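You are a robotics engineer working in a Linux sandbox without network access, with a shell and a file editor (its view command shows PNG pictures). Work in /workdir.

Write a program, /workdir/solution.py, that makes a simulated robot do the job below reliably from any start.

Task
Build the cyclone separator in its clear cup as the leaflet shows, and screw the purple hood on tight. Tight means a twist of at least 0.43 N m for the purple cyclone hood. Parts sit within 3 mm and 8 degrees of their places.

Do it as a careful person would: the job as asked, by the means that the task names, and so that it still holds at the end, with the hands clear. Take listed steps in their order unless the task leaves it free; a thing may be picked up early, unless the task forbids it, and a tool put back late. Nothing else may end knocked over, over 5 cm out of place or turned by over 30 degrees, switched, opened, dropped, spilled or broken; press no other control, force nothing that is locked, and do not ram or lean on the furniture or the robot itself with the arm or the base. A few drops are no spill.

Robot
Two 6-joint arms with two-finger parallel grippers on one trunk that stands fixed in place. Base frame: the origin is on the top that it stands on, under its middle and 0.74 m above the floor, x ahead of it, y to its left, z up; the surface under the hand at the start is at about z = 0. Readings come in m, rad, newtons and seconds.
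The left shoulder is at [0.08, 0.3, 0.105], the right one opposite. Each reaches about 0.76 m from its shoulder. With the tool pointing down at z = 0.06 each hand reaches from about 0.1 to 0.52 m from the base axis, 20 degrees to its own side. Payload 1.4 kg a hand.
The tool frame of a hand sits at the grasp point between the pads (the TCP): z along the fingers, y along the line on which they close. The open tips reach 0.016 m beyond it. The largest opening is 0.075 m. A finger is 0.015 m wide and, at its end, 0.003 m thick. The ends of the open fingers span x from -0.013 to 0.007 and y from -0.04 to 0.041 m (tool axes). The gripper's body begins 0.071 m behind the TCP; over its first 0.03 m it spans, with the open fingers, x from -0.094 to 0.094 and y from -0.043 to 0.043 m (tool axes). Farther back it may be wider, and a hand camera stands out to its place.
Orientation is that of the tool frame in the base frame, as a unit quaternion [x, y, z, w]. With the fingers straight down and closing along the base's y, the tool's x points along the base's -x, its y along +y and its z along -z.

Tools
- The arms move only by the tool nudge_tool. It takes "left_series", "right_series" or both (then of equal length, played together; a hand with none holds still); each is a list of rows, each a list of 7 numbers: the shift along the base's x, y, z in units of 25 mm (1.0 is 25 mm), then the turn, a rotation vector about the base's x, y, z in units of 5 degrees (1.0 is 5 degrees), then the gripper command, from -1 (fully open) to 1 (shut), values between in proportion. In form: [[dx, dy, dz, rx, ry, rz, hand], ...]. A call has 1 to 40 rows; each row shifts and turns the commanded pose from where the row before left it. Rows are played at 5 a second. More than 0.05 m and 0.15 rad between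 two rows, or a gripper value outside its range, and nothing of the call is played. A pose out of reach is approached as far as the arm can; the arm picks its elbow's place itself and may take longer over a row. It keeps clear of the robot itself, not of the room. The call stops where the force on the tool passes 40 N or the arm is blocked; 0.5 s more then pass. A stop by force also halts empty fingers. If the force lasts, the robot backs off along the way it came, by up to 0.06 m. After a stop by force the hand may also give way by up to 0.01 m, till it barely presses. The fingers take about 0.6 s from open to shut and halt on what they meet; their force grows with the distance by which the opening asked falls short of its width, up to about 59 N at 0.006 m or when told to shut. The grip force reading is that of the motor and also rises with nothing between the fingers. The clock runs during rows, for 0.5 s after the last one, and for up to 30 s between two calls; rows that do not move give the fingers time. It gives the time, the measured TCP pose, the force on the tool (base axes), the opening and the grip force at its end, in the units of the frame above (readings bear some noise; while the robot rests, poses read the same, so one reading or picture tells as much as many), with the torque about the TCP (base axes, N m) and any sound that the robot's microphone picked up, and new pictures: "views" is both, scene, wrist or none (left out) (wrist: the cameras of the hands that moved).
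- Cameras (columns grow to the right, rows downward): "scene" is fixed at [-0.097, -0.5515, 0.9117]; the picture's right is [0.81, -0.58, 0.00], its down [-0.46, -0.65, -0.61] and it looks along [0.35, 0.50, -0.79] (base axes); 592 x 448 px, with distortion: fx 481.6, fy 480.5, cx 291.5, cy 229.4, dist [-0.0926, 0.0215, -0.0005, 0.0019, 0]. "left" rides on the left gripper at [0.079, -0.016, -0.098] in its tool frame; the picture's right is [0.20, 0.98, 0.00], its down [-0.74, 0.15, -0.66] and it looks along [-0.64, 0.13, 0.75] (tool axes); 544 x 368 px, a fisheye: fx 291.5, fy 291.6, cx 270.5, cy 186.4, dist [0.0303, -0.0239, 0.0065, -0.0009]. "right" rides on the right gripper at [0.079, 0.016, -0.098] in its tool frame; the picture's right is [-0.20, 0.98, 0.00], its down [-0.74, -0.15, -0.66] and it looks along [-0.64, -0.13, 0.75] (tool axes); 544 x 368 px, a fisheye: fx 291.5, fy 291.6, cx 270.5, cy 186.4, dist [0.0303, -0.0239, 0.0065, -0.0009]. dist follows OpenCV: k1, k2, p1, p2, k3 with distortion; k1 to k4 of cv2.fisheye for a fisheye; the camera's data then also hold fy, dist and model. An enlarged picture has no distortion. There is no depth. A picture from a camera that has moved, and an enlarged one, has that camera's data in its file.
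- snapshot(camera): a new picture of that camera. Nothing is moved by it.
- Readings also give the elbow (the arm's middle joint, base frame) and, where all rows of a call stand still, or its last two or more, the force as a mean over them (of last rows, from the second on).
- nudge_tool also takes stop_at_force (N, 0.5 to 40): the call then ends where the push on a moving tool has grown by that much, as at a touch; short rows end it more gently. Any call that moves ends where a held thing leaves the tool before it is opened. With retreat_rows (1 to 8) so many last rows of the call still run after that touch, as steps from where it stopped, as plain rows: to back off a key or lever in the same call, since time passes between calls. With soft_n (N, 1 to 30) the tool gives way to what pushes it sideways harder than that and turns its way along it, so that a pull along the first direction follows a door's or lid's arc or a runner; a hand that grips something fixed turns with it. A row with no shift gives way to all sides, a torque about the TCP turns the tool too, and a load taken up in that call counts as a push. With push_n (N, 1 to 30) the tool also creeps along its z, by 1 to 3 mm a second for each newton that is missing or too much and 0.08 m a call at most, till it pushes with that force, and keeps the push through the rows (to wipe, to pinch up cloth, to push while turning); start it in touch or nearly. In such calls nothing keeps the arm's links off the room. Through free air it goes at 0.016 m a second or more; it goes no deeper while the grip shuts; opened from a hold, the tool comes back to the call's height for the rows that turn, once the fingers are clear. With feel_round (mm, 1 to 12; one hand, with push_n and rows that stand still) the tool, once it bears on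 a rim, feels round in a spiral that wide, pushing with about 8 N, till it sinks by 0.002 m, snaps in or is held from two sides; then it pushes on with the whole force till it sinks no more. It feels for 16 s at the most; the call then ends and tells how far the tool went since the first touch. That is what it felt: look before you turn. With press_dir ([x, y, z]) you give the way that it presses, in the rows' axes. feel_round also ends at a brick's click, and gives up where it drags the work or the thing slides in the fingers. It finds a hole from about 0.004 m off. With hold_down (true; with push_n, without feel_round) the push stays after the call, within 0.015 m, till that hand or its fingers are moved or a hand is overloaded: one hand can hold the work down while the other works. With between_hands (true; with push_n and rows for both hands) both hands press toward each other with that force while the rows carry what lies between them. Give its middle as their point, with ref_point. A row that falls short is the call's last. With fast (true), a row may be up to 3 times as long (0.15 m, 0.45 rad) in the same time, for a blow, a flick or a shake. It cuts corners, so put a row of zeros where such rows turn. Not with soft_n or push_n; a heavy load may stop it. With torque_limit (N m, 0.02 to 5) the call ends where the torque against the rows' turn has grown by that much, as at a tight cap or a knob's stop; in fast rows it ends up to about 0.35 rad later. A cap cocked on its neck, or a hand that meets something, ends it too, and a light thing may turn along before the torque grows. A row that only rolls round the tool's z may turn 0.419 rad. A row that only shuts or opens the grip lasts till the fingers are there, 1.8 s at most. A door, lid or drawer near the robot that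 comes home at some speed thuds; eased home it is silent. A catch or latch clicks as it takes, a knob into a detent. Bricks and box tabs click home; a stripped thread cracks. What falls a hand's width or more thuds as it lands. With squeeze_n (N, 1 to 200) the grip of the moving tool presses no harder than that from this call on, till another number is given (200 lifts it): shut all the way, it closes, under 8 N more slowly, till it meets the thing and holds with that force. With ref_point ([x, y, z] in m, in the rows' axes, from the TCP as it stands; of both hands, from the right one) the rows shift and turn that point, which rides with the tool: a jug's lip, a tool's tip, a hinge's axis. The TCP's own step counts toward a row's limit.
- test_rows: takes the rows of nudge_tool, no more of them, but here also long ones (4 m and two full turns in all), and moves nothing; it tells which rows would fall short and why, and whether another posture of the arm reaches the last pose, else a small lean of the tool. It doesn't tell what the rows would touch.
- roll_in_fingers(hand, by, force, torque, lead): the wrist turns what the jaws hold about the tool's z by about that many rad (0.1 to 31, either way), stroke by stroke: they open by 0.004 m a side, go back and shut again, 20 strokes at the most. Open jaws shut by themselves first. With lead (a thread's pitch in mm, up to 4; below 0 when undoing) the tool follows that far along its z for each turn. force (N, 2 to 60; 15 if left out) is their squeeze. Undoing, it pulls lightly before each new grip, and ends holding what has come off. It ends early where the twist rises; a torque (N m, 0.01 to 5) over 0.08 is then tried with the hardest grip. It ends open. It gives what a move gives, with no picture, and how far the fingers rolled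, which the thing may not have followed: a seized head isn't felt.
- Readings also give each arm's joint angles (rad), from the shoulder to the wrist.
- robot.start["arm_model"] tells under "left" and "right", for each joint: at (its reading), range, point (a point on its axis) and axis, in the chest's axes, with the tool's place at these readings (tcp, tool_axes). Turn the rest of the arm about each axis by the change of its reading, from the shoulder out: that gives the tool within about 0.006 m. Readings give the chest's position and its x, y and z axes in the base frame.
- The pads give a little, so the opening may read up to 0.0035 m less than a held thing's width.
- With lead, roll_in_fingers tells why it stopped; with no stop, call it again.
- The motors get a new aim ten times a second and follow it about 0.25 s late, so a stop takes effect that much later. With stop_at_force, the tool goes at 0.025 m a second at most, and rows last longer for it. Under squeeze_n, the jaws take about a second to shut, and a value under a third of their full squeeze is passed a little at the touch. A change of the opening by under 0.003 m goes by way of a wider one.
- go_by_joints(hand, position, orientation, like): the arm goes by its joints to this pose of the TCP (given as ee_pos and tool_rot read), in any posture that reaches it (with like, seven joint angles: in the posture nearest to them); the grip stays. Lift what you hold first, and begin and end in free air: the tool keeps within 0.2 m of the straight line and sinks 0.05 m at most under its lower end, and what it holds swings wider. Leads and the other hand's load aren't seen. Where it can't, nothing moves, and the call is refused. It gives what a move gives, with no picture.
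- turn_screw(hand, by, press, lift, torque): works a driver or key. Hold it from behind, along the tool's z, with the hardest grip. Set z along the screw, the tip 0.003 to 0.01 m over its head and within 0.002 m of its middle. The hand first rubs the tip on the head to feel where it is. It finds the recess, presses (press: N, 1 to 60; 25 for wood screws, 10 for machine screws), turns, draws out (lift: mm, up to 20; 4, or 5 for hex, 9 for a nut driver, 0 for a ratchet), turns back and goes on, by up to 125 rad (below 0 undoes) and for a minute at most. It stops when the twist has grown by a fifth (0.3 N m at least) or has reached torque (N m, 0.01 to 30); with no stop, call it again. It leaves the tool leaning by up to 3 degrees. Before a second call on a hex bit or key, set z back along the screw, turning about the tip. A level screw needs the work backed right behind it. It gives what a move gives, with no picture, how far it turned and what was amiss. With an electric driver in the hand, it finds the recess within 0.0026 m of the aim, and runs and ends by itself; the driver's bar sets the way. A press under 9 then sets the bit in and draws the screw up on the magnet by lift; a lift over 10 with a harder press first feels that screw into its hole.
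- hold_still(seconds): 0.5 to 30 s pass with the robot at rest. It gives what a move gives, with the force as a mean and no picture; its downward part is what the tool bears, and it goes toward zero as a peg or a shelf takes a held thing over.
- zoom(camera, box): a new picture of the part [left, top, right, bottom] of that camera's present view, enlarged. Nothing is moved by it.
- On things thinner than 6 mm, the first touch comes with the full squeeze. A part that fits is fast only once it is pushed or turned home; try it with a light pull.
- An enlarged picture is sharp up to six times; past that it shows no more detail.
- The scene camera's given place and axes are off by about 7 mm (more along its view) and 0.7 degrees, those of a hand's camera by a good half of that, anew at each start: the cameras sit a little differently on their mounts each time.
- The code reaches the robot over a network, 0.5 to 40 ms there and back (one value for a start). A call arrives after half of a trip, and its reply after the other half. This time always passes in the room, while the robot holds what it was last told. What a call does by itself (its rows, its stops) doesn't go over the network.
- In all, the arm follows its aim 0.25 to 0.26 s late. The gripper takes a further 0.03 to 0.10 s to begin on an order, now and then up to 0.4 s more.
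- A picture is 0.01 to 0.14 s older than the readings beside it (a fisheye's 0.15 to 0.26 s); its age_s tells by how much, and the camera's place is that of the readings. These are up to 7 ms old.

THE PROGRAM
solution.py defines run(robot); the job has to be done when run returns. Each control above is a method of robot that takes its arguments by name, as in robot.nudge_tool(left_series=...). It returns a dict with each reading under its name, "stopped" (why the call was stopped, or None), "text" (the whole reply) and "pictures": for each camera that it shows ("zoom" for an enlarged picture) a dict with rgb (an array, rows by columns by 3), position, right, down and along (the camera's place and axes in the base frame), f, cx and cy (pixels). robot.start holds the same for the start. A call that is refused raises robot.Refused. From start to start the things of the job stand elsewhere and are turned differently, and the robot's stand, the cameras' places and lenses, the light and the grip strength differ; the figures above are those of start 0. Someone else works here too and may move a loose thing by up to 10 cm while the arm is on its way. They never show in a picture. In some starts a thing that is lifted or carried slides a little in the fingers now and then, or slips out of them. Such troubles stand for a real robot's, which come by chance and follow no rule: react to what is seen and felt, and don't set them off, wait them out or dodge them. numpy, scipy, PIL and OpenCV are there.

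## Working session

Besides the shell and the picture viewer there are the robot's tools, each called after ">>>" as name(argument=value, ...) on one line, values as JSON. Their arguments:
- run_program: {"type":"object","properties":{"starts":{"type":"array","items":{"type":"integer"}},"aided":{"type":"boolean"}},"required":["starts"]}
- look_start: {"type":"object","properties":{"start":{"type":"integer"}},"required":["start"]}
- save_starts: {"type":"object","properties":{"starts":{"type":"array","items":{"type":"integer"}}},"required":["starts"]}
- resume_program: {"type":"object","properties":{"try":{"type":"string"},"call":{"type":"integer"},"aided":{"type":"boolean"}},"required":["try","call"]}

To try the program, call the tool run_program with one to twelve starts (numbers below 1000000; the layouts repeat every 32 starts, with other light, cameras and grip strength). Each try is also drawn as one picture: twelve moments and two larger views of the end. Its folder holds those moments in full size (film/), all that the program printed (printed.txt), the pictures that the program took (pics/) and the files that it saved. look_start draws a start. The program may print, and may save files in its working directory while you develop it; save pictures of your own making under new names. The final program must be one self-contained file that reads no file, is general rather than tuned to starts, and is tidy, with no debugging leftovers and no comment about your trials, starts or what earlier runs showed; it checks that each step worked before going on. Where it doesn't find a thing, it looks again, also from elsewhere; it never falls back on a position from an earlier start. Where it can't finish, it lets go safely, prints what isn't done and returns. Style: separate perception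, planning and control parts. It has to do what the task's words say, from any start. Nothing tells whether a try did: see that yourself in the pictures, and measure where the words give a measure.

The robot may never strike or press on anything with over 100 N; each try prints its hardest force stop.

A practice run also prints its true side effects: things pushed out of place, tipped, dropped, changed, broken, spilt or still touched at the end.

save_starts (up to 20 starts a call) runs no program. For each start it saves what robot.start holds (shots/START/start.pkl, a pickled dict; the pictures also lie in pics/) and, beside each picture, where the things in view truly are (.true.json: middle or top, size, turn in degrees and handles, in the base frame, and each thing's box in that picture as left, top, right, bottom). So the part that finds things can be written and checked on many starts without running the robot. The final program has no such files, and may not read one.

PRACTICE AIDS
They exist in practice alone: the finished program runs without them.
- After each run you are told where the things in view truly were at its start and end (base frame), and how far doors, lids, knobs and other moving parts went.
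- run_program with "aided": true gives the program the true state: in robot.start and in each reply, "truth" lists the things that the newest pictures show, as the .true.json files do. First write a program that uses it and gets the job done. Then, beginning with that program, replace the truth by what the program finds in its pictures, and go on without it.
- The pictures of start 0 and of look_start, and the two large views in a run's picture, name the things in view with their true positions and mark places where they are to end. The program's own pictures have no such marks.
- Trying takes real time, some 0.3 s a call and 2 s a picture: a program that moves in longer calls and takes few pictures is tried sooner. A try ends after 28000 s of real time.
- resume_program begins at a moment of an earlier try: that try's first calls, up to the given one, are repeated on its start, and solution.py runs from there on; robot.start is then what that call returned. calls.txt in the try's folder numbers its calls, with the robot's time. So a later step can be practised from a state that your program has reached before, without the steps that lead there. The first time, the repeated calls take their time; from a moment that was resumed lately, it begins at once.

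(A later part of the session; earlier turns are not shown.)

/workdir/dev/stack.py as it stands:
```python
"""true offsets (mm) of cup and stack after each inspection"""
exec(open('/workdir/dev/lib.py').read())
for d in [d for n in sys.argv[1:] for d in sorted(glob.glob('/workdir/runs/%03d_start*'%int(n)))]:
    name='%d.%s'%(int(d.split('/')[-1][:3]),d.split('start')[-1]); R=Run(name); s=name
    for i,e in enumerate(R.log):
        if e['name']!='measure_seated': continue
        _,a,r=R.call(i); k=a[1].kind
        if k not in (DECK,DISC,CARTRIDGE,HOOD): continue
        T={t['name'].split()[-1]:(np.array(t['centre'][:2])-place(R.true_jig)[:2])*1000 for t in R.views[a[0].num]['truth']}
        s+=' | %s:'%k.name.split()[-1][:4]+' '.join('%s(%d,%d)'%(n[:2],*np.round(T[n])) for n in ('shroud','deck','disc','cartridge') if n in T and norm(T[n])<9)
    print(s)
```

>>> run_program(starts=[344,345,283,2058,2060,2061,2064,2068,2069,2070,2072,2073], aided=true)

```text
start 344: the program ran to its end; ended at 677 s after 680 calls; force stops 0; side effects: none; picture: runs/047_start344/film.png
truly, at the start (base frame, m): grey dust tube middle [0.129, -0.11, 0.034], turned -115.0 degrees; orange dust skirt middle [0.162, 0.056, 0.014], turned 50.0 degrees; mesh shroud middle [0.371, -0.077, 0.025], turned -94.0 degrees; white cone deck middle [0.516, 0.076, 0.01], turned 36.0 degrees; yellow cyclone cone middle [0.361, -0.362, 0.027], turned -177.0 degrees; yellow cyclone cone middle [0.16, -0.221, 0.027], turned 117.0 degrees; yellow cyclone cone middle [0.268, -0.552, 0.027], turned -19.0 degrees; yellow cyclone cone middle [0.457, -0.188, 0.027], turned -32.0 degrees; yellow cyclone cone middle [0.114, -0.428, 0.01], turned -139.0 degrees; yellow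 cyclone cone middle [0.185, -0.494, 0.027], turned -23.0 degrees; blue vortex disc middle [0.455, -0.344, 0.018], turned 178.0 degrees; small pleated cartridge middle [0.234, -0.623, 0.015], turned 9.0 degrees; purple cyclone hood middle [0.428, -0.504, 0.053], turned 14.0 degrees; clear turbo brush cover middle [0.426, 0.32, 0.029], turned -90.0 degrees; red comb middle [0.302, 0.32, 0.024], turned -90.0 degrees; clear cyclone cup middle [0.308, -0.235, 0.049], turned -90.0 degrees
truly, at the end (base frame, m): grey dust tube middle [0.292, -0.234, 0.048], turned -162.0 degrees; mesh shroud middle [0.293, -0.234, 0.084], turned -98.0 degrees; yellow cyclone cone middle [0.264, -0.216, 0.095], turned 152.0 degrees; yellow cyclone cone middle [0.324, -0.218, 0.095], turned 39.0 degrees; yellow cyclone cone middle [0.293, -0.27, 0.095], turned 10.0 degrees; yellow cyclone cone middle [0.295, -0.2, 0.095], turned 58.0 degrees; yellow cyclone cone middle [0.323, -0.253, 0.095], turned -142.0 degrees; yellow cyclone cone middle [0.263, -0.251, 0.095], turned 60.0 degrees; blue vortex disc middle [0.293, -0.234, 0.131], turned 148.0 degrees; small pleated cartridge middle [0.294, -0.234, 0.141], turned 94.0 degrees; purple cyclone hood middle [0.292, -0.235, 0.132], turned -26.0 degrees; turbo brush shell middle [0.308, 0.545, 0.026], turned -90.0 degrees; bearing block middle [0.247, 0.352, 0.022], turned -90.0 degrees; red comb middle [0.302, 0.32, 0.024], turned -90.0 degrees; comb board middle [0.272, 0.32, 0.011], turned -90.0 degrees; bearing block middle [0.247, 0.288, 0.022], turned -90.0 degrees
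The grey dust tube: it is no longer where it was seen.
The yellow cyclone cone: it is not seen to sit right.
The blue vortex disc: it is not seen to sit right.
The small pleated cartridge: it is not seen to sit right.
end; to do: 0 tight True real 1337

start 345: the program ran to its end; ended at 796 s after 690 calls; force stops 0; side effects: none; picture: runs/047_start345/film.png
truly, at the start (base frame, m): grey dust tube middle [0.107, -0.059, 0.034], turned -12.0 degrees; orange dust skirt middle [0.378, 0.217, 0.014], turned 123.0 degrees; mesh shroud middle [0.364, 0.008, 0.025], turned -179.0 degrees; white cone deck middle [0.551, 0.202, 0.01], turned 160.0 degrees; yellow cyclone cone middle [0.148, -0.169, 0.027], turned 93.0 degrees; yellow cyclone cone middle [0.193, -0.276, 0.027], turned -176.0 degrees; yellow cyclone cone middle [0.179, -0.462, 0.027], turned 133.0 degrees; yellow cyclone cone middle [0.481, -0.476, 0.027], turned 162.0 degrees; yellow cyclone cone middle [0.417, -0.387, 0.027], turned 55.0 degrees; yellow cyclone cone middle [0.409, -0.487, 0.027], turned 94.0 degrees; blue vortex disc middle [0.439, -0.281, 0.018], turned 107.0 degrees; small pleated cartridge middle [0.303, -0.463, 0.015], turned 25.0 degrees; purple cyclone hood middle [0.594, -0.473, 0.053], turned -80.0 degrees; clear turbo brush cover middle [0.426, 0.42, 0.029], turned -90.0 degrees; red comb middle [0.302, 0.42, 0.024], turned -90.0 degrees; bearing block middle [0.247, 0.388, 0.022], turned -90.0 degrees
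truly, at the end (base frame, m): grey dust tube middle [0.293, -0.134, 0.048], turned -54.0 degrees; orange dust skirt middle [0.293, -0.134, 0.059], turned 42.0 degrees; mesh shroud middle [0.293, -0.135, 0.084], turned 174.0 degrees; white cone deck middle [0.293, -0.134, 0.102], turned 90.0 degrees; yellow cyclone cone middle [0.263, -0.117, 0.095], turned 134.0 degrees; yellow cyclone cone middle [0.324, -0.118, 0.095], turned -119.0 degrees; yellow cyclone cone middle [0.294, -0.099, 0.095], turned -75.0 degrees; yellow cyclone cone middle [0.293, -0.17, 0.095], turned 154.0 degrees; blue vortex disc middle [0.294, -0.134, 0.131], turned 150.0 degrees; small pleated cartridge middle [0.294, -0.134, 0.141], turned -176.0 degrees; purple cyclone hood middle [0.292, -0.135, 0.132], turned -98.0 degrees; cone stand middle [0.282, -0.329, 0.02], turned -90.0 degrees; clear cyclone cup middle [0.308, -0.135, 0.049], turned -91.0 degrees
The white cone deck: it has been moved.
The yellow cyclone cone: the right arm was stopped: stopped in row 9 (right hand): the held thing left the tool; the commanded pose is now the measured one.
The yellow cyclone cone: the right arm was stopped: stopped in row 5 (right hand): the held thing left the tool; the commanded pose is now the measured one.
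The blue vortex disc: it is not seen to sit right.
The small pleated cartridge: it is not seen to sit right.
end; to do: 0 tight True real 1309

start 283: the program ran to its end; ended at 698 s after 555 calls; force stops 0; side effects: none; picture: runs/047_start283/film.png
truly, at the start (base frame, m): grey dust tube middle [0.165, 0.006, 0.034], turned 59.0 degrees; orange dust skirt middle [0.347, 0.306, 0.014], turned 68.0 degrees; mesh shroud middle [0.341, 0.139, 0.025], turned -96.0 degrees; white cone deck middle [0.577, 0.285, 0.01], turned 122.0 degrees; yellow cyclone cone middle [0.159, -0.277, 0.027], turned 46.0 degrees; yellow cyclone cone middle [0.1, -0.066, 0.027], turned 38.0 degrees; yellow cyclone cone middle [0.188, -0.215, 0.027], turned -81.0 degrees; yellow cyclone cone middle [0.37, -0.193, 0.01], turned 76.0 degrees; yellow cyclone cone middle [0.303, -0.35, 0.027], turned 85.0 degrees; yellow cyclone cone middle [0.357, -0.236, 0.027], turned 66.0 degrees; blue vortex disc middle [0.46, -0.193, 0.018], turned -111.0 degrees; small pleated cartridge middle [0.394, -0.423, 0.015], turned 164.0 degrees; purple cyclone hood middle [0.535, -0.375, 0.053], turned -8.0 degrees; cone stand middle [0.282, -0.23, 0.02], turned -90.0 degrees; clear turbo brush cover middle [0.426, 0.52, 0.029], turned -90.0 degrees; red comb middle [0.302, 0.52, 0.024], turned -90.0 degrees
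truly, at the end (base frame, m): orange dust skirt middle [0.293, -0.033, 0.059], turned 1.0 degrees; mesh shroud middle [0.293, -0.034, 0.084], turned -123.0 degrees; white cone deck middle [0.293, -0.034, 0.102], turned 88.0 degrees; yellow cyclone cone middle [0.263, -0.016, 0.095], turned -120.0 degrees; yellow cyclone cone middle [0.294, 0.001, 0.095], turned -137.0 degrees; blue vortex disc middle [0.293, -0.034, 0.131], turned -91.0 degrees; small pleated cartridge middle [0.293, -0.035, 0.141], turned -128.0 degrees; purple cyclone hood middle [0.292, -0.034, 0.132], turned -26.0 degrees; cone stand middle [0.282, -0.23, 0.02], turned -90.0 degrees
The blue vortex disc: it is not seen to sit right.
The small pleated cartridge: it is not seen to sit right.
end; to do: 0 tight True real 1223

start 2058: the program ran to its end; ended at 610 s after 559 calls; force stops 0; side effects: none; picture: runs/047_start2058/film.png
truly, at the start (base frame, m): grey dust tube middle [0.448, -0.114, 0.034], turned -117.0 degrees; orange dust skirt middle [0.316, 0.012, 0.014], turned -62.0 degrees; mesh shroud middle [0.213, -0.181, 0.025], turned -20.0 degrees; white cone deck middle [0.484, 0.035, 0.01], turned -44.0 degrees; yellow cyclone cone middle [0.332, -0.637, 0.027], turned -80.0 degrees; yellow cyclone cone middle [0.163, -0.579, 0.027], turned -139.0 degrees; yellow cyclone cone middle [0.231, -0.686, 0.027], turned 17.0 degrees; yellow cyclone cone middle [0.484, -0.4, 0.027], turned 71.0 degrees; yellow cyclone cone middle [0.159, -0.656, 0.027], turned 101.0 degrees; yellow cyclone cone middle [0.19, -0.447, 0.027], turned 97.0 degrees; blue vortex disc middle [0.452, -0.491, 0.018], turned -87.0 degrees; small pleated cartridge middle [0.093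, -0.603, 0.015], turned 93.0 degrees; purple cyclone hood middle [0.492, -0.708, 0.053], turned -20.0 degrees; clear turbo brush cover middle [0.426, 0.22, 0.029], turned -90.0 degrees; clear cyclone cup middle [0.308, -0.335, 0.049], turned -90.0 degrees; red comb middle [0.302, 0.22, 0.024], turned -90.0 degrees
truly, at the end (base frame, m): grey dust tube middle [0.293, -0.334, 0.048], turned -155.0 degrees; orange dust skirt middle [0.293, -0.335, 0.059], turned -141.0 degrees; mesh shroud middle [0.293, -0.334, 0.084], turned -57.0 degrees; white cone deck middle [0.293, -0.335, 0.102], turned -92.0 degrees; yellow cyclone cone middle [0.292, -0.369, 0.095], turned -99.0 degrees; yellow cyclone cone middle [0.324, -0.318, 0.095], turned -39.0 degrees; yellow cyclone cone middle [0.263, -0.352, 0.095], turned 36.0 degrees; yellow cyclone cone middle [0.295, -0.3, 0.095], turned 145.0 degrees; yellow cyclone cone middle [0.263, -0.317, 0.095], turned 150.0 degrees; yellow cyclone cone middle [0.323, -0.353, 0.095], turned 112.0 degrees; blue vortex disc middle [0.294, -0.335, 0.131], turned -91.0 degrees; small pleated cartridge middle [0.294, -0.335, 0.141], turned 166.0 degrees; purple cyclone hood middle [0.292, -0.335, 0.132], turned -61.0 degrees; turbo brush shell middle [0.308, 0.445, 0.026], turned -90.0 degrees; small brush roll middle [0.262, 0.67, 0.034], turned -90.0 degrees; green turbine middle [0.343, 0.671, 0.034], turned -90.0 degrees
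The blue vortex disc: it is not seen to sit right.
The small pleated cartridge: it is not seen to sit right.
end; to do: 0 tight True real 1302

start 2060: the program ran to its end; ended at 657 s after 562 calls; force stops 0; side effects: none; picture: runs/047_start2060/film.png
truly, at the start (base frame, m): grey dust tube middle [0.474, -0.184, 0.034], turned 171.0 degrees; orange dust skirt middle [0.244, 0.003, 0.014], turned -26.0 degrees; mesh shroud middle [0.422, -0.061, 0.025], turned -84.0 degrees; white cone deck middle [0.517, 0.125, 0.01], turned 144.0 degrees; yellow cyclone cone middle [0.5, -0.253, 0.027], turned -47.0 degrees; yellow cyclone cone middle [0.166, -0.485, 0.027], turned 33.0 degrees; yellow cyclone cone middle [0.181, -0.402, 0.027], turned -168.0 degrees; yellow cyclone cone middle [0.378, -0.52, 0.027], turned -162.0 degrees; yellow cyclone cone middle [0.189, -0.332, 0.027], turned 11.0 degrees; yellow cyclone cone middle [0.12, -0.618, 0.027], turned -102.0 degrees; blue vortex disc middle [0.402, -0.382, 0.018], turned -95.0 degrees; small pleated cartridge middle [0.303, -0.611, 0.015], turned 146.0 degrees; purple cyclone hood middle [0.509, -0.574, 0.053], turned 15.0 degrees; clear turbo brush cover middle [0.426, 0.32, 0.029], turned -90.0 degrees; red comb middle [0.302, 0.32, 0.024], turned -90.0 degrees; clear cyclone cup middle [0.308, -0.235, 0.049], turned -90.0 degrees
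truly, at the end (base frame, m): grey dust tube middle [0.292, -0.234, 0.048], turned 173.0 degrees; orange dust skirt middle [0.292, -0.234, 0.059], turned -78.0 degrees; mesh shroud middle [0.293, -0.234, 0.084], turned -95.0 degrees; white cone deck middle [0.293, -0.234, 0.102], turned 89.0 degrees; yellow cyclone cone middle [0.292, -0.269, 0.095], turned -109.0 degrees; purple cyclone hood middle [0.292, -0.235, 0.132], turned -18.0 degrees; cone stand middle [0.282, -0.43, 0.02], turned -90.0 degrees; clear cyclone cup middle [0.308, -0.235, 0.049], turned -91.0 degrees
The mesh shroud: it is no longer where it was seen.
The blue vortex disc: it is not seen to sit right.
The small pleated cartridge: it is not seen to sit right.
end; to do: 0 tight True real 1136

start 2061: the program ran to its end; ended at 622 s after 560 calls; force stops 0; side effects: none; picture: runs/047_start2061/film.png
truly, at the start (base frame, m): grey dust tube middle [0.44, -0.325, 0.034], turned -60.0 degrees; orange dust skirt middle [0.217, -0.055, 0.014], turned -56.0 degrees; mesh shroud middle [0.417, -0.142, 0.025], turned 24.0 degrees; white cone deck middle [0.567, 0.048, 0.01], turned -68.0 degrees; yellow cyclone cone middle [0.182, -0.306, 0.027], turned 37.0 degrees; yellow cyclone cone middle [0.267, -0.203, 0.027], turned 87.0 degrees; yellow cyclone cone middle [0.318, -0.643, 0.027], turned 65.0 degrees; yellow cyclone cone middle [0.091, -0.47, 0.027], turned 80.0 degrees; yellow cyclone cone middle [0.192, -0.546, 0.027], turned -93.0 degrees; yellow cyclone cone middle [0.357, -0.465, 0.027], turned 81.0 degrees; blue vortex disc middle [0.455, -0.505, 0.018], turned -67.0 degrees; small pleated cartridge middle [0.086, -0.645, 0.015], turned -47.0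 degrees; purple cyclone hood middle [0.555, -0.658, 0.053], turned 88.0 degrees; clear turbo brush cover middle [0.426, 0.22, 0.029], turned -90.0 degrees; clear cyclone cup middle [0.308, -0.335, 0.049], turned -90.0 degrees; red comb middle [0.302, 0.22, 0.024], turned -90.0 degrees
truly, at the end (base frame, m): grey dust tube middle [0.292, -0.335, 0.048], turned -67.0 degrees; orange dust skirt middle [0.293, -0.334, 0.059], turned -122.0 degrees; mesh shroud middle [0.293, -0.335, 0.084], turned -3.0 degrees; white cone deck middle [0.293, -0.334, 0.102], turned -92.0 degrees; yellow cyclone cone middle [0.324, -0.318, 0.095], turned -23.0 degrees; yellow cyclone cone middle [0.294, -0.299, 0.095], turned 127.0 degrees; yellow cyclone cone middle [0.262, -0.351, 0.095], turned 136.0 degrees; yellow cyclone cone middle [0.263, -0.316, 0.095], turned -77.0 degrees; yellow cyclone cone middle [0.292, -0.369, 0.095], turned -3.0 degrees; blue vortex disc middle [0.293, -0.335, 0.131], turned -31.0 degrees; small pleated cartridge middle [0.294, -0.335, 0.141], turned 28.0 degrees; purple cyclone hood middle [0.292, -0.335, 0.132], turned 25.0 degrees; cone stand middle [0.282, -0.53, 0.02], turned -90.0 degrees; turbo brush shell middle [0.308, 0.445, 0.026], turned -90.0 degrees; clear cyclone cup middle [0.308, -0.335, 0.049], turned -91.0 degrees; small brush roll middle [0.262, 0.67, 0.034], turned -90.0 degrees
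The blue vortex disc: it is not seen to sit right.
The small pleated cartridge: it is not seen to sit right.
end; to do: 0 tight True real 1260

start 2064: the program ran to its end; ended at 699 s after 717 calls; force stops 0; side effects: none; picture: runs/047_start2064/film.png
truly, at the start (base frame, m): grey dust tube middle [0.454, -0.356, 0.034], turned 40.0 degrees; orange dust skirt middle [0.141, -0.015, 0.014], turned 61.0 degrees; mesh shroud middle [0.389, -0.171, 0.025], turned 90.0 degrees; white cone deck middle [0.49, -0.022, 0.01], turned -176.0 degrees; yellow cyclone cone middle [0.324, -0.429, 0.027], turned -76.0 degrees; yellow cyclone cone middle [0.113, -0.408, 0.027], turned -45.0 degrees; yellow cyclone cone middle [0.127, -0.556, 0.027], turned -115.0 degrees; yellow cyclone cone middle [0.139, -0.332, 0.027], turned -151.0 degrees; yellow cyclone cone middle [0.122, -0.462, 0.027], turned 100.0 degrees; blue vortex disc middle [0.425, -0.486, 0.018], turned -176.0 degrees; small pleated cartridge middle [0.121, -0.63, 0.015], turned -83.0 degrees; purple cyclone hood middle [0.528, -0.655, 0.053], turned 137.0 degrees; clear turbo brush cover middle [0.426, 0.22, 0.029], turned -90.0 degrees; red comb middle [0.302, 0.22, 0.024], turned -90.0 degrees; comb board middle [0.272, 0.22, 0.011], turned -90.0 degrees; bearing block middle [0.247, 0.252, 0.022], turned -90.0 degrees
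truly, at the end (base frame, m): grey dust tube middle [0.293, -0.334, 0.048], turned 30.0 degrees; orange dust skirt middle [0.294, -0.335, 0.059], turned -54.0 degrees; mesh shroud middle [0.293, -0.335, 0.084], turned 53.0 degrees; white cone deck middle [0.293, -0.336, 0.102], turned 148.0 degrees; yellow cyclone cone middle [0.323, -0.319, 0.095], turned 49.0 degrees; yellow cyclone cone middle [0.262, -0.353, 0.095], turned 179.0 degrees; yellow cyclone cone middle [0.294, -0.301, 0.095], turned -36.0 degrees; yellow cyclone cone middle [0.292, -0.371, 0.095], turned -121.0 degrees; yellow cyclone cone middle [0.323, -0.354, 0.095], turned -177.0 degrees; yellow cyclone cone middle [0.263, -0.318, 0.095], turned -166.0 degrees; blue vortex disc middle [0.293, -0.336, 0.131], turned -151.0 degrees; small pleated cartridge middle [0.293, -0.337, 0.141], turned 52.0 degrees; purple cyclone hood middle [0.292, -0.335, 0.132], turned 78.0 degrees; turbo brush shell middle [0.308, 0.445, 0.026], turned -90.0 degrees; small brush roll middle [0.262, 0.67, 0.034], turned -90.0 degrees; green turbine middle [0.343, 0.671, 0.034], turned -90.0 degrees
The blue vortex disc: it is not seen to sit right.
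The small pleated cartridge: it is not seen to sit right.
end; to do: 0 tight True real 1543

start 2068: the program ran to its end; ended at 689 s after 661 calls; force stops 0; side effects: none; picture: runs/047_start2068/film.png
truly, at the start (base frame, m): grey dust tube middle [0.156, 0.053, 0.034], turned 137.0 degrees; orange dust skirt middle [0.241, 0.169, 0.014], turned -106.0 degrees; mesh shroud middle [0.435, 0.211, 0.025], turned -88.0 degrees; white cone deck middle [0.521, 0.358, 0.01], turned -107.0 degrees; yellow cyclone cone middle [0.354, 0.108, 0.027], turned -83.0 degrees; yellow cyclone cone middle [0.381, -0.353, 0.027], turned 131.0 degrees; yellow cyclone cone middle [0.396, -0.08, 0.027], turned 124.0 degrees; yellow cyclone cone middle [0.494, -0.131, 0.027], turned 161.0 degrees; yellow cyclone cone middle [0.162, -0.028, 0.027], turned -130.0 degrees; yellow cyclone cone middle [0.379, -0.216, 0.027], turned -28.0 degrees; blue vortex disc middle [0.46, 0.024, 0.018], turned 13.0 degrees; small pleated cartridge middle [0.08, -0.121, 0.015], turned 63.0 degrees; purple cyclone hood middle [0.624, -0.335, 0.053], turned -91.0 degrees; cone stand middle [0.282, -0.18, 0.02], turned -90.0 degrees; clear turbo brush cover middle [0.426, 0.57, 0.029], turned -90.0 degrees; bearing block middle [0.247, 0.538, 0.022], turned -90.0 degrees
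truly, at the end (base frame, m): orange dust skirt middle [0.293, 0.014, 0.059], turned -77.0 degrees; mesh shroud middle [0.292, 0.015, 0.084], turned -126.0 degrees; white cone deck middle [0.293, 0.015, 0.102], turned -151.0 degrees; yellow cyclone cone middle [0.293, 0.049, 0.095], turned -128.0 degrees; yellow cyclone cone middle [0.262, 0.032, 0.095], turned -111.0 degrees; yellow cyclone cone middle [0.323, 0.031, 0.095], turned -6.0 degrees; blue vortex disc middle [0.292, 0.014, 0.131], turned 29.0 degrees; small pleated cartridge middle [0.292, 0.014, 0.141], turned 121.0 degrees; purple cyclone hood middle [0.292, 0.015, 0.132], turned -129.0 degrees; cone stand middle [0.282, -0.18, 0.02], turned -90.0 degrees
The blue vortex disc: it is not seen to sit right.
The small pleated cartridge: it is not seen to sit right.
end; to do: 0 tight True real 1284

start 2069: the program ran to its end; ended at 636 s after 570 calls; force stops 0; side effects: none; picture: runs/047_start2069/film.png
truly, at the start (base frame, m): grey dust tube middle [0.282, -0.183, 0.034], turned -74.0 degrees; orange dust skirt middle [0.132, -0.118, 0.014], turned 84.0 degrees; mesh shroud middle [0.424, -0.151, 0.025], turned 87.0 degrees; white cone deck middle [0.446, 0.018, 0.01], turned -131.0 degrees; yellow cyclone cone middle [0.086, -0.475, 0.027], turned 172.0 degrees; yellow cyclone cone middle [0.428, -0.63, 0.027], turned 102.0 degrees; yellow cyclone cone middle [0.238, -0.426, 0.027], turned 87.0 degrees; yellow cyclone cone middle [0.093, -0.518, 0.027], turned 14.0 degrees; yellow cyclone cone middle [0.486, -0.39, 0.027], turned 95.0 degrees; yellow cyclone cone middle [0.144, -0.629, 0.027], turned 72.0 degrees; blue vortex disc middle [0.442, -0.491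, 0.018], turned -78.0 degrees; small pleated cartridge middle [0.149, -0.37, 0.015], turned 103.0 degrees; purple cyclone hood middle [0.587, -0.662, 0.053], turned 58.0 degrees; clear turbo brush cover middle [0.426, 0.22, 0.029], turned -90.0 degrees; red comb middle [0.302, 0.22, 0.024], turned -90.0 degrees; cone stand middle [0.282, -0.53, 0.02], turned -90.0 degrees
truly, at the end (base frame, m): grey dust tube middle [0.293, -0.334, 0.048], turned -114.0 degrees; orange dust skirt middle [0.294, -0.334, 0.059], turned 26.0 degrees; mesh shroud middle [0.293, -0.335, 0.084], turned 75.0 degrees; white cone deck middle [0.293, -0.336, 0.102], turned -152.0 degrees; yellow cyclone cone middle [0.295, -0.3, 0.095], turned 117.0 degrees; yellow cyclone cone middle [0.323, -0.354, 0.095], turned 133.0 degrees; yellow cyclone cone middle [0.264, -0.317, 0.095], turned 98.0 degrees; yellow cyclone cone middle [0.263, -0.352, 0.095], turned 156.0 degrees; blue vortex disc middle [0.293, -0.335, 0.131], turned -91.0 degrees; small pleated cartridge middle [0.293, -0.335, 0.141], turned 24.0 degrees; purple cyclone hood middle [0.292, -0.335, 0.132], turned -4.0 degrees; cone stand middle [0.282, -0.53, 0.02], turned -90.0 degrees; clear cyclone cup middle [0.308, -0.335, 0.049], turned -91.0 degrees; cyclone leaflet middle [0.619, -0.317, 0.133], turned -90.0 degrees
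The blue vortex disc: it is not seen to sit right.
The small pleated cartridge: it is not seen to sit right.
end; to do: 0 tight True real 1246

start 2070: the program ran to its end; ended at 724 s after 681 calls; force stops 0; side effects: none; picture: runs/047_start2070/film.png
truly, at the start (base frame, m): grey dust tube middle [0.331, 0.188, 0.034], turned 82.0 degrees; orange dust skirt middle [0.253, 0.336, 0.014], turned -120.0 degrees; mesh shroud middle [0.459, 0.118, 0.025], turned -85.0 degrees; white cone deck middle [0.559, 0.268, 0.01], turned -177.0 degrees; yellow cyclone cone middle [0.299, -0.414, 0.027], turned 73.0 degrees; yellow cyclone cone middle [0.093, -0.08, 0.027], turned -133.0 degrees; yellow cyclone cone middle [0.475, -0.017, 0.027], turned -176.0 degrees; yellow cyclone cone middle [0.204, 0.096, 0.027], turned -10.0 degrees; yellow cyclone cone middle [0.453, -0.149, 0.027], turned -128.0 degrees; yellow cyclone cone middle [0.136, 0.02, 0.027], turned -1.0 degrees; blue vortex disc middle [0.412, -0.245, 0.018], turned 99.0 degrees; small pleated cartridge middle [0.185, -0.259, 0.015], turned 82.0 degrees; purple cyclone hood middle [0.603, -0.386, 0.053], turned -43.0 degrees; cone stand middle [0.282, -0.23, 0.02], turned -90.0 degrees; clear turbo brush cover middle [0.426, 0.52, 0.029], turned -90.0 degrees; red comb middle [0.302, 0.52, 0.024], turned -90.0 degrees
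truly, at the end (base frame, m): mesh shroud middle [0.293, -0.035, 0.084], turned -112.0 degrees; white cone deck middle [0.293, -0.035, 0.102], turned 150.0 degrees; yellow cyclone cone middle [0.292, -0.07, 0.095], turned -73.0 degrees; blue vortex disc middle [0.293, -0.035, 0.131], turned 150.0 degrees; small pleated cartridge middle [0.293, -0.036, 0.141], turned 152.0 degrees; purple cyclone hood middle [0.292, -0.035, 0.132], turned -62.0 degrees; bearing block middle [0.247, 0.488, 0.022], turned -90.0 degrees; red comb middle [0.302, 0.52, 0.024], turned -90.0 degrees; bearing block middle [0.247, 0.552, 0.022], turned -90.0 degrees; comb board middle [0.272, 0.52, 0.011], turned -90.0 degrees; clear turbo brush cover middle [0.426, 0.52, 0.029], turned -90.0 degrees; turbo brush shell middle [0.308, 0.745, 0.026], turned -90.0 degrees
The blue vortex disc: it is not seen to sit right.
The small pleated cartridge: it is not seen to sit right.
The small pleated cartridge: it is not seen to sit right.
end; to do: 0 tight True real 1308

start 2072: the program ran to its end; ended at 687 s after 678 calls; force stops 0; side effects: none; picture: runs/047_start2072/film.png
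truly, at the start (base frame, m): grey dust tube middle [0.129, -0.11, 0.034], turned -115.0 degrees; orange dust skirt middle [0.162, 0.056, 0.014], turned 50.0 degrees; mesh shroud middle [0.371, -0.077, 0.025], turned -94.0 degrees; white cone deck middle [0.516, 0.076, 0.01], turned 36.0 degrees; yellow cyclone cone middle [0.361, -0.362, 0.027], turned -177.0 degrees; yellow cyclone cone middle [0.16, -0.221, 0.027], turned 117.0 degrees; yellow cyclone cone middle [0.268, -0.552, 0.027], turned -19.0 degrees; yellow cyclone cone middle [0.457, -0.188, 0.027], turned -32.0 degrees; yellow cyclone cone middle [0.114, -0.428, 0.01], turned -139.0 degrees; yellow cyclone cone middle [0.185, -0.494, 0.027], turned -23.0 degrees; blue vortex disc middle [0.455, -0.344, 0.018], turned 178.0 degrees; small pleated cartridge middle [0.234, -0.623, 0.015], turned 9.0 degrees; purple cyclone hood middle [0.428, -0.504, 0.053], turned 14.0 degrees; clear turbo brush cover middle [0.426, 0.32, 0.029], turned -90.0 degrees; red comb middle [0.302, 0.32, 0.024], turned -90.0 degrees; clear cyclone cup middle [0.308, -0.235, 0.049], turned -90.0 degrees
truly, at the end (base frame, m): grey dust tube middle [0.292, -0.234, 0.048], turned -143.0 degrees; orange dust skirt middle [0.293, -0.234, 0.059], turned -26.0 degrees; mesh shroud middle [0.293, -0.235, 0.084], turned -102.0 degrees; white cone deck middle [0.293, -0.234, 0.102], turned 30.0 degrees; yellow cyclone cone middle [0.293, -0.199, 0.095], turned -104.0 degrees; yellow cyclone cone middle [0.324, -0.252, 0.095], turned 93.0 degrees; yellow cyclone cone middle [0.324, -0.217, 0.095], turned 11.0 degrees; yellow cyclone cone middle [0.263, -0.217, 0.095], turned -66.0 degrees; yellow cyclone cone middle [0.293, -0.27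, 0.095], turned -150.0 degrees; yellow cyclone cone middle [0.263, -0.252, 0.095], turned 58.0 degrees; blue vortex disc middle [0.294, -0.234, 0.131], turned 150.0 degrees; small pleated cartridge middle [0.294, -0.234, 0.141], turned 93.0 degrees; purple cyclone hood middle [0.292, -0.235, 0.132], turned -23.0 degrees; cone stand middle [0.282, -0.43, 0.02], turned -90.0 degrees; clear cyclone cup middle [0.308, -0.235, 0.049], turned -91.0 degrees
The grey dust tube: it is no longer where it was seen.
The blue vortex disc: it is not seen to sit right.
The small pleated cartridge: it is not seen to sit right.
end; to do: 0 tight True real 1264

start 2073: the program ran to its end; ended at 755 s after 596 calls; force stops 0; side effects: none; picture: runs/047_start2073/film.png
truly, at the start (base frame, m): grey dust tube middle [0.107, -0.059, 0.034], turned -12.0 degrees; orange dust skirt middle [0.378, 0.217, 0.014], turned 123.0 degrees; mesh shroud middle [0.364, 0.008, 0.025], turned -179.0 degrees; white cone deck middle [0.551, 0.202, 0.01], turned 160.0 degrees; yellow cyclone cone middle [0.148, -0.169, 0.027], turned 93.0 degrees; yellow cyclone cone middle [0.193, -0.276, 0.027], turned -176.0 degrees; yellow cyclone cone middle [0.179, -0.462, 0.027], turned 133.0 degrees; yellow cyclone cone middle [0.481, -0.476, 0.027], turned 162.0 degrees; yellow cyclone cone middle [0.417, -0.387, 0.027], turned 55.0 degrees; yellow cyclone cone middle [0.409, -0.487, 0.027], turned 94.0 degrees; blue vortex disc middle [0.439, -0.281, 0.018], turned 107.0 degrees; small pleated cartridge middle [0.303, -0.463, 0.015], turned 25.0 degrees; purple cyclone hood middle [0.594, -0.473, 0.053], turned -80.0 degrees; clear turbo brush cover middle [0.426,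 0.42, 0.029], turned -90.0 degrees; red comb middle [0.302, 0.42, 0.024], turned -90.0 degrees; bearing block middle [0.247, 0.388, 0.022], turned -90.0 degrees
truly, at the end (base frame, m): grey dust tube middle [0.292, -0.135, 0.048], turned -53.0 degrees; orange dust skirt middle [0.291, -0.134, 0.059], turned 115.0 degrees; mesh shroud middle [0.293, -0.135, 0.084], turned 162.0 degrees; white cone deck middle [0.293, -0.136, 0.102], turned 90.0 degrees; yellow cyclone cone middle [0.263, -0.118, 0.095], turned 81.0 degrees; yellow cyclone cone middle [0.324, -0.118, 0.095], turned -115.0 degrees; yellow cyclone cone middle [0.293, -0.1, 0.095], turned -91.0 degrees; yellow cyclone cone middle [0.294, -0.171, 0.095], turned -113.0 degrees; blue vortex disc middle [0.293, -0.136, 0.131], turned 150.0 degrees; small pleated cartridge middle [0.293, -0.136, 0.141], turned -175.0 degrees; purple cyclone hood middle [0.292, -0.134, 0.132], turned -122.0 degrees; cone stand middle [0.282, -0.33, 0.02], turned -90.0 degrees; clear cyclone cup middle [0.308, -0.135, 0.049], turned -91.0 degrees
The yellow cyclone cone: something near it has been moved.
The blue vortex disc: it is not seen to sit right.
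The small pleated cartridge: it is not seen to sit right.
end; to do: 0 tight True real 1317
```

```bash
cd /workdir && python3 dev/stack.py 47 | sed 's/sh([^)]*) //g' | cut -c1-330; python3 dev/final2.py 47; for d in runs/047_start*; do echo -n "${d#*start}: "; grep -h "== inspect" $d/notes.txt | grep -E " 1(31|41)\]" | sed -E 's/.*fixed (.)[a-z]* off \[([^ ]*) ([^ ]*) [^]]*\] err\[([^ ]*) ([^ ]*) .*/\1(\2,\3|\4,\5)/' | tr '\n' ' '; echo; done
```

```text
47.2058 | deck:de(1,1) | disc:de(0,0) di(1,0) | disc:de(0,0) di(1,0) | cart:de(0,0) di(0,0) ca(1,0) | cart:de(0,0) di(0,0) ca(1,0) | cart:de(0,0) di(0,0) ca(0,0) | hood:de(1,0) di(1,0) ca(1,0)
47.2060 | deck:de(1,0) | disc:de(-1,0) di(0,0) | disc:de(-1,0) di(0,0) | cart:de(0,0) di(0,0) ca(0,-1) | cart:de(0,0) di(0,0) ca(0,-1) | cart:de(0,0) di(0,0) ca(0,0) | hood:de(0,1) di(0,1) ca(1,1)
47.2061 | deck:de(1,0) | disc:de(0,1) di(-1,1) | disc:de(0,1) di(-1,1) | cart:de(0,1) di(0,1) ca(-1,1) | cart:de(0,1) di(0,1) ca(-1,1) | cart:de(0,1) di(0,1) ca(0,1) | hood:de(0,1) di(0,1) ca(1,0)
47.2064 | deck:de(0,0) | disc:de(1,1) di(1,0) | disc:de(1,1) di(1,0) | cart:de(1,1) di(0,0) ca(-1,0) | cart:de(1,1) di(0,0) ca(-1,0) | cart:de(0,0) di(-1,-1) ca(-1,-1) | hood:de(0,0) di(0,-1) ca(-1,-1)
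47.2068 | deck:de(0,1) | disc:de(1,0) di(0,1) | disc:de(1,0) di(0,1) | cart:de(1,0) di(1,-1) ca(0,-1) | cart:de(1,0) di(1,-1) ca(0,-1) | cart:de(1,0) di(0,-1) ca(-1,0) | hood:de(0,0) di(-1,0) ca(-1,0)
47.2069 | deck:de(0,0) | disc:de(0,-1) di(0,-1) | disc:de(0,-1) di(0,-1) | cart:de(0,-1) di(1,0) ca(2,0) | cart:de(0,-1) di(1,0) ca(2,0) | cart:de(0,-1) di(0,0) ca(0,0) | hood:de(1,0) di(0,0) ca(1,0)
47.2070 | deck:de(1,0) | disc:de(0,-1) di(1,-1) | disc:de(0,-1) di(1,-1) | disc:de(0,-1) di(0,0) | cart:de(0,-1) di(-1,0) ca(-1,0) | cart:de(0,-1) di(-1,0) ca(-1,0) | cart:de(0,0) di(-1,0) ca(-1,0) | cart:de(0,0) di(-1,0) ca(-1,0) | hood:de(0,0) di(-1,1) ca(-1,0)
47.2072 | deck:de(0,1) | disc:de(-1,0) di(0,0) | disc:de(-1,0) di(0,0) | cart:de(-1,0) di(0,0) ca(0,0) | cart:de(-1,0) di(0,0) ca(0,0) | cart:de(-1,0) di(0,0) ca(-1,0) | hood:de(0,1) di(0,0) ca(0,0)
47.2073 | deck:de(1,0) | disc:de(0,-2) di(1,-1) | disc:de(0,-2) di(1,-1) | cart:de(0,-2) di(0,-1) ca(0,0) | cart:de(0,-2) di(0,-1) ca(0,0) | cart:de(0,-1) di(0,-1) ca(0,-1) | hood:de(0,-2) di(0,-1) ca(0,-1)
47.283 | deck:de(1,-1) | disc:de(0,0) di(0,1) | disc:de(0,0) di(0,1) | cart:de(0,0) di(1,0) ca(1,0) | cart:de(0,0) di(1,0) ca(1,0) | cart:de(0,0) di(1,0) ca(1,-1) | hood:de(0,0) di(1,0) ca(1,-1)
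47.344 | deck:de(1,0) | disc:de(0,1) di(1,0) | disc:de(0,1) di(1,0) | cart:de(0,1) di(1,0) ca(1,-1) | cart:de(0,1) di(1,0) ca(1,-1) | cart:de(0,0) di(1,-1) ca(1,-2) | hood:de(1,1) di(2,0) ca(2,-1)
47.345 | deck:de(-1,0) | disc:de(0,0) di(0,-1) | disc:de(0,0) di(0,-1) | cart:de(0,0) di(0,0) ca(1,0) | cart:de(0,0) di(0,0) ca(1,0) | cart:de(0,0) di(0,0) ca(0,1) | hood:de(0,0) di(1,0) ca(1,1)
tube        n 12 mean [0.08 0.25] rms 0.91 top [1.  1.  1.4 1.4 1.4] tilt max 0.0 
skirt       n 12 mean [0.33 0.42] rms 1.26 top [1.  1.4 1.4 2.  2.2] tilt max 0.0 
shroud      n 12 mean [0.25 0.17] rms 0.76 top [1.  1.  1.  1.4 1.4] tilt max 0.0 
deck        n 12 mean [0.25 0.17] rms 0.96 top [1.  1.  1.  1.4 2. ] tilt max 0.0 yaw sd 1.0 max 2
cone        n 72 mean [0.28 0.07] rms 1.04 top [1.5 1.7 1.8 2.  2.8] tilt max 0.0 
disc        n 12 mean [0.25 0.08] rms 1.08 top [1.  1.  1.  1.4 2. ] tilt max 0.0 yaw sd 0.8 max 1
cartridge   n 12 mean [ 0.42 -0.17] rms 1.26 top [1.4 1.4 1.4 1.4 2.2] tilt max 0.0 
worst cone  n 12 mean [0.49 0.33] rms 1.53 top [1.5 1.5 1.5 1.7 2.8] tilt max 0.0 
2058: F(0.1,-0.0|-0.9,-0.0) T(0.2,0.8|-0.8,0.8) F(1.1,0.0|0.1,0.0) F(0.6,-0.0|-0.4,-0.0) T(-0.2,-0.5|-0.2,-0.5) 
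2060: F(-0.4,0.4|-0.4,0.4) T(-0.1,-0.5|-0.1,-0.5) F(-0.2,-0.4|-0.2,0.6) F(0.3,-2.0|0.3,-1.0) T(0.3,-1.0|0.3,-1.0) 
2061: F(-1.2,0.2|-0.2,-0.8) T(-1.0,0.0|-0.0,-1.0) F(-0.4,0.9|0.6,-0.1) F(-1.4,1.0|-0.4,-0.0) T(0.3,0.6|0.3,-0.4) 
2064: F(0.7,0.1|-0.3,0.1) T(1.1,-0.4|0.1,-0.4) F(0.0,-0.6|1.0,-0.6) F(-0.8,-0.5|0.2,-0.5) T(-0.8,-0.4|0.2,0.6) 
2068: F(0.5,1.0|0.5,0.0) T(-0.7,0.3|-0.7,-0.7) F(0.4,-0.8|0.4,0.2) F(-0.4,-0.0|-0.4,1.0) T(0.3,0.0|1.3,0.0) 
2069: F(-0.4,-1.7|-0.4,-0.7) T(-0.1,-1.2|-0.1,-0.2) F(0.9,-0.5|-1.1,-0.5) F(1.6,-0.3|-0.4,-0.3) T(0.5,-0.5|0.5,-0.5) 
2070: F(0.3,-0.8|-0.7,0.2) F(0.8,-1.8|-0.3,-0.8) T(0.9,-0.4|0.9,-0.4) F(0.1,-0.5|1.1,-0.5) F(0.3,-1.2|1.3,-1.2) F(-1.3,-0.7|-0.3,-0.7) T(-0.4,0.1|0.6,0.1) 
2072: F(0.3,-0.5|0.3,-0.5) T(0.3,0.4|0.3,0.4) F(0.6,-0.1|0.6,-0.1) F(0.7,0.6|0.7,0.6) T(-0.2,-0.5|0.8,-0.5) 
2073: F(0.3,-0.5|-0.7,0.5) T(0.5,-0.6|-0.5,0.4) F(0.2,-0.3|0.2,-0.3) F(0.1,-0.7|0.1,-0.7) T(-0.6,0.4|-0.6,1.4) 
283: F(-0.1,0.4|-0.1,-0.6) T(-0.8,0.9|-0.8,-0.1) F(-0.5,0.8|-1.5,0.8) F(-0.5,0.4|-1.5,0.4) T(1.0,-0.1|-0.0,0.9) 
344: F(0.5,-0.3|-0.5,-0.3) T(0.2,0.9|-0.8,0.9) F(0.8,-0.5|-0.2,0.5) F(0.9,-1.1|-0.1,-0.1) T(0.5,-0.7|-0.5,1.3) 
345: F(-0.2,0.2|-0.2,1.2) T(0.1,-0.5|0.1,0.5) F(0.7,0.6|-0.3,0.6) F(0.2,0.4|-0.8,0.4) T(-0.0,1.3|0.0,0.3) 
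```

```bash
cd /workdir && cp -r src old/src_047; awk '/MOVE PURPLE/{f=1} f' runs/047_start2072/notes.txt | cut -c1-150; tail -75 runs/047_start2072/calls.txt | cut -c1-110 | head -40; for d in runs/047_start*; do echo -n "${d#*start}:"; grep -B3 "== tighten" $d/notes.txt | grep " v0" | tail -1 | awk '{printf "%s ",$2}'; done
```

```text
 567.5 == first_move 0s real 892 MOVE PURPLE CYCLONE HOOD right cost 0.8 pitch 35 skew -0 final True[-29 10 103 31 90 -2] to[294 -254 86]
 573.4    r v0.20 at [403 -511 138] err [-0.9 -1.1 3.7 -0.2 -0.5 -0.1] F [1 1 1] Mz -0.01 w 63.4
 573.4 #378 measure_loose v277 0.2s hood sup 0.76 n 315 moved [-2.8 2.9 4.2 -0.2 -0.0 0.0] err[-0.6 -0.9 1.8] tilt 0.3/0 true[428 -504 53]
 575.5    r v0.06 at [421 -519 103] err [-1.5 1.5 0.9 -0.2 -0.0 -0.2] F [0 -0 0] Mz 0.03 w 63.4
 576.5    r v0.03 at [424 -520 102] err [1.6 -0.1 0.9 -0.3 -0.2 0.2] F [-2 1 -1] Mz 0.01 w 63.4
 579.6    r v0.06 at [421 -519 121] err [-3.6 2.6 -6.7 0.8 1.5 -0.0] F [-0 0 -3] Mz -0.01 w 39.1
 579.6 #380 measure_held v278 0.2s hood sup 0.70 n 253 moved [-0.5 -0.2 -0.0 -0.1 0.2 0.0] err[0.3 -0.6 2.9] tilt 1.8/2 true[422 -501 70]
 585.0    r v0.15 at [287 -254 274] err [-2.7 1.5 -1.0 -0.1 0.4 -0.1] F [1 -0 -0] Mz 0.04 w 39.1
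 587.3    r v0.06 at [287 -256 217] err [-1.9 -0.5 -0.7 0.0 0.7 0.1] F [0 1 -1] Mz -0.03 w 39.1
 587.3 #381 measure_held v279 0.2s hood sup 0.74 n 252 moved [0.0 0.1 -0.0 0.2 0.0 -0.0] err[-0.3 0.6 1.2] tilt 0.7/1 true[290 -236 167]
 587.3 #382 measure_assembly v280 0.0s sup 0.00 n 0 top moves [0.0 0.0 0.0] [0.0 0.0 0.0]
 588.8    r v0.03 at [289 -256 212] err [0.4 -0.4 -1.6 -0.0 -0.1 -0.1] F [1 -0 1] Mz 0.02 w 39.1
 590.2    r v0.03T at [288 -257 202] err [-0.3 -1.3 0.3 -0.1 -0.2 -0.1] F [1 0 -1] Mz 0.01 w 39.1
 591.9    r v0.03T at [289 -257 188] err [0.1 -0.9 7.8 0.2 -1.1 -0.1] F [0 0 6] Mz 0.00 w 39.1
 593.2    r v0.03 at [290 -256 188] err [1.5 0.2 1.8 0.1 -0.5 0.0] F [-0 -1 1] Mz -0.01 w 39.1
 594.1    r v0.03 at [290 -257 188] err [1.7 -0.7 1.8 0.1 -0.4 -0.1] F [-1 0 1] Mz -0.04 w 39.1
 595.1    r v0.03 at [290 -256 188] err [1.5 0.2 1.8 0.1 -0.5 0.0] F [-1 -2 4] Mz 0.02 w 39.1
 596.0    r v0.03 at [290 -255 188] err [1.4 0.5 1.8 0.0 -0.5 0.1] F [-1 -1 4] Mz -0.01 w 39.1
 596.0 == lower 26s real 937 True z 0.8
 599.9    r v0.06 at [265 -262 227] err [0.8 0.1 2.6 0.3 -0.7 0.2] F [0 -0 -0] Mz 0.02 w 51.3
 599.9 #383 measure_assembly v281 0.0s sup 0.00 n 0 top moves [0.0 0.0 0.0] [0.0 0.0 0.0]
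 599.9 #384 measure_seated v281 0.3s hood sup 0.72 n 292 moved [-0.4 -0.6 1.3 -0.2 0.0 -0.0] err[-0.3 -0.4 1.8] tilt 0.2/0 true[292 -235 138]
 599.9 == inspect 2s real 945 fixed True off [-0.3 -0.7 0.0] err[-0.3 -0.5 0.5] tilt 0.0/0 true[292 -235 138]
 604.1    r v0.20 at [276 -283 221] err [1.6 -0.6 -1.3 0.0 0.5 -0.2] F [-1 1 -2] Mz -0.02 w 64.1
 606.1    r v0.06 at [290 -261 184] err [1.2 0.4 -1.3 -0.2 -0.4 -0.3] F [-0 -1 0] Mz 0.02 w 64.1
 609.0    r v0.20T at [288 -259 184] err [0.6 0.6 5.4 0.1 -1.0 0.1] F [-0 -3 5] Mz 0.09 w 40.5
 610.5    r v0.20T at [286 -257 184] err [0.4 -0.3 5.5 -0.3 -1.2 0.5] F [1 -1 5] Mz 0.08 w 40.5
 612.1    r v0.20T at [286 -255 183] err [0.7 -0.5 5.2 -0.7 -0.9 1.0] F [-1 -0 2] Mz 0.08 w 40.5
 613.8    r v0.20T at [288 -254 183] err [1.9 -2.0 5.6 -0.7 -0.6 1.4] F [-3 -0 4] Mz 0.07 w 40.5
 619.3    r v0.20 at [289 -262 183] err [-0.1 -1.4 -1.4 -0.2 0.1 -0.0] F [0 0 -1] Mz 0.01 w 64.2
 622.4    r v0.20T at [286 -259 182] err [-1.5 0.2 4.9 0.2 -0.6 -0.0] F [0 -1 6] Mz 0.07 w 39.1
 623.9    r v0.20T at [284 -257 182] err [-1.8 -0.4 4.5 0.1 -0.5 0.7] F [-0 -1 5] Mz 0.04 w 39.1
 625.5    r v0.20T at [285 -254 182] err [-0.4 0.0 5.0 -0.2 -0.2 1.0] F [-2 -1 2] Mz 0.09 w 39.1
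 627.2    r v0.20T at [286 -252 182] err [-0.5 -0.6 5.0 -0.2 -0.2 1.2] F [-2 0 2] Mz 0.08 w 39.1
 632.7    r v0.20 at [289 -261 184] err [0.5 -0.1 0.1 0.2 0.4 0.0] F [0 1 0] Mz -0.04 w 64.0
 635.5    r v0.20T at [287 -259 183] err [0.1 -0.1 6.2 0.7 -0.9 0.1] F [-1 -1 5] Mz 0.09 w 40.0
 637.1    r v0.20T at [286 -257 183] err [-0.4 0.2 6.3 0.3 -1.5 0.4] F [-2 -3 4] Mz 0.11 w 40.0
 638.7    r v0.20T at [287 -255 182] err [0.8 -0.5 6.0 -0.1 -1.0 1.5] F [-3 -1 1] Mz 0.14 w 40.0
 640.2    r v0.20T at [288 -253 182] err [1.3 -1.1 6.7 -0.5 -1.1 1.0] F [-2 -0 3] Mz 0.12 w 40.0
 641.4    r v0.20T at [287 -253 182] err [0.6 -1.2 6.4 -0.6 -1.2 1.4] F [-3 1 5] Mz 0.12 w 40.0
 646.8    r v0.20 at [290 -261 183] err [1.1 -0.1 0.2 -0.0 -0.2 0.1] F [-1 1 -1] Mz -0.02 w 64.1
 649.7    r v0.20T at [286 -259 182] err [-0.8 -0.0 6.3 0.6 -0.7 0.1] F [-1 -3 4] Mz 0.01 w 39.9
 651.2    r v0.20T at [285 -257 181] err [-1.2 -0.5 5.8 0.1 -0.9 0.7] F [-2 -2 3] Mz 0.09 w 39.9
 652.8    r v0.20T at [285 -254 181] err [-0.3 -0.0 6.5 -0.3 -0.9 0.8] F [-2 -1 3] Mz 0.04 w 39.9
 654.5    r v0.20T at [286 -253 181] err [0.1 -1.3 6.6 -0.4 -0.7 1.4] F [-3 -0 4] Mz 0.14 w 39.9
 660.0    r v0.20 at [289 -261 180] err [0.0 -0.1 -1.3 -0.1 0.2 -0.1] F [-1 1 -1] Mz 0.00 w 63.9
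 662.9    r v0.20T at [287 -260 180] err [-0.2 -0.2 5.1 0.3 -0.9 0.4] F [-1 -3 3] Mz 0.06 w 39.9
 664.4    r v0.20T at [286 -257 179] err [-0.4 -0.3 4.9 -0.0 -1.0 1.1] F [-2 0 4] Mz 0.10 w 39.9
 666.1    r v0.20T at [286 -255 179] err [0.2 -0.6 5.2 -0.5 -0.7 1.2] F [-1 -0 0] Mz 0.07 w 39.9
 667.9    r v0.20T at [286 -254 179] err [-0.1 -1.6 5.3 -0.5 -0.5 1.6] F [0 1 2] Mz 0.09 w 39.9
 669.0    r v0.20T at [286 -253 178] err [-0.2 -1.4 4.8 -0.7 -0.7 1.9] F [-2 -0 6] Mz 0.10 w 39.9
 674.5    r v0.20 at [289 -261 181] err [0.1 -0.3 0.2 0.1 -0.0 0.0] F [-2 0 -1] Mz -0.04 w 63.9
 677.4    r v0.20T at [286 -259 180] err [-0.7 0.1 6.5 0.5 -0.9 0.1] F [-1 -2 5] Mz 0.08 w 40.2
 678.9    r v0.20T at [285 -257 179] err [-1.0 -0.2 5.8 0.0 -1.0 0.9] F [-1 -3 5] Mz 0.24 w 40.2
 680.5    r v0.20T at [285 -255 179] err [-0.3 0.1 6.2 -0.8 -0.7 3.2] F [-2 -3 3] Mz 0.66 w 40.2
 682.5 == tighten 313s real 1262 turned 455 last 0.66 base 0.08
 684.3    r v0.06 at [259 -258 217] err [0.2 -1.5 0.2 0.2 0.0 0.3] F [1 -1 -0] Mz 0.03 w 64.3
 687.1    r v0.20 at [237 -495 278] err [-0.6 0.6 -1.1 0.1 0.4 -0.1] F [-0 -0 -1] Mz -0.02 w 64.3
 687.1 END real 1264
 687.1 END maxrss MB 350 cpu 111
604 576.5 s nudge_tool
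605 578.0 s nudge_tool
606 579.6 s nudge_tool
607 579.6 s zoom
608 581.0 s test_rows
609 585.0 s nudge_tool
610 587.3 s nudge_tool
611 587.4 s zoom
612 587.6 s zoom
613 588.8 s nudge_tool
614 590.2 s nudge_tool
615 591.9 s nudge_tool
616 593.2 s nudge_tool
617 594.1 s nudge_tool
618 595.1 s nudge_tool
619 596.0 s nudge_tool
620 596.8 s nudge_tool
621 598.1 s nudge_tool
622 599.9 s nudge_tool
623 599.9 s zoom
624 601.7 s nudge_tool
625 601.8 s test_rows
626 604.1 s nudge_tool
627 606.1 s nudge_tool
628 607.4 s nudge_tool
629 609.0 s nudge_tool
630 610.5 s nudge_tool
631 612.1 s nudge_tool
632 613.8 s nudge_tool
633 614.6 s nudge_tool
634 615.9 s nudge_tool
635 619.3 s nudge_tool
636 620.8 s nudge_tool
637 622.4 s nudge_tool
638 623.9 s nudge_tool
639 625.5 s nudge_tool
640 627.2 s nudge_tool
641 628.0 s nudge_tool
642 629.3 s nudge_tool
643 632.7 s nudge_tool
2058:r 2060:r 2061:r 2064:r 2068:l 2069:r 2070:l 2072:r 2073:r 283:r 344:r 345:r 
```

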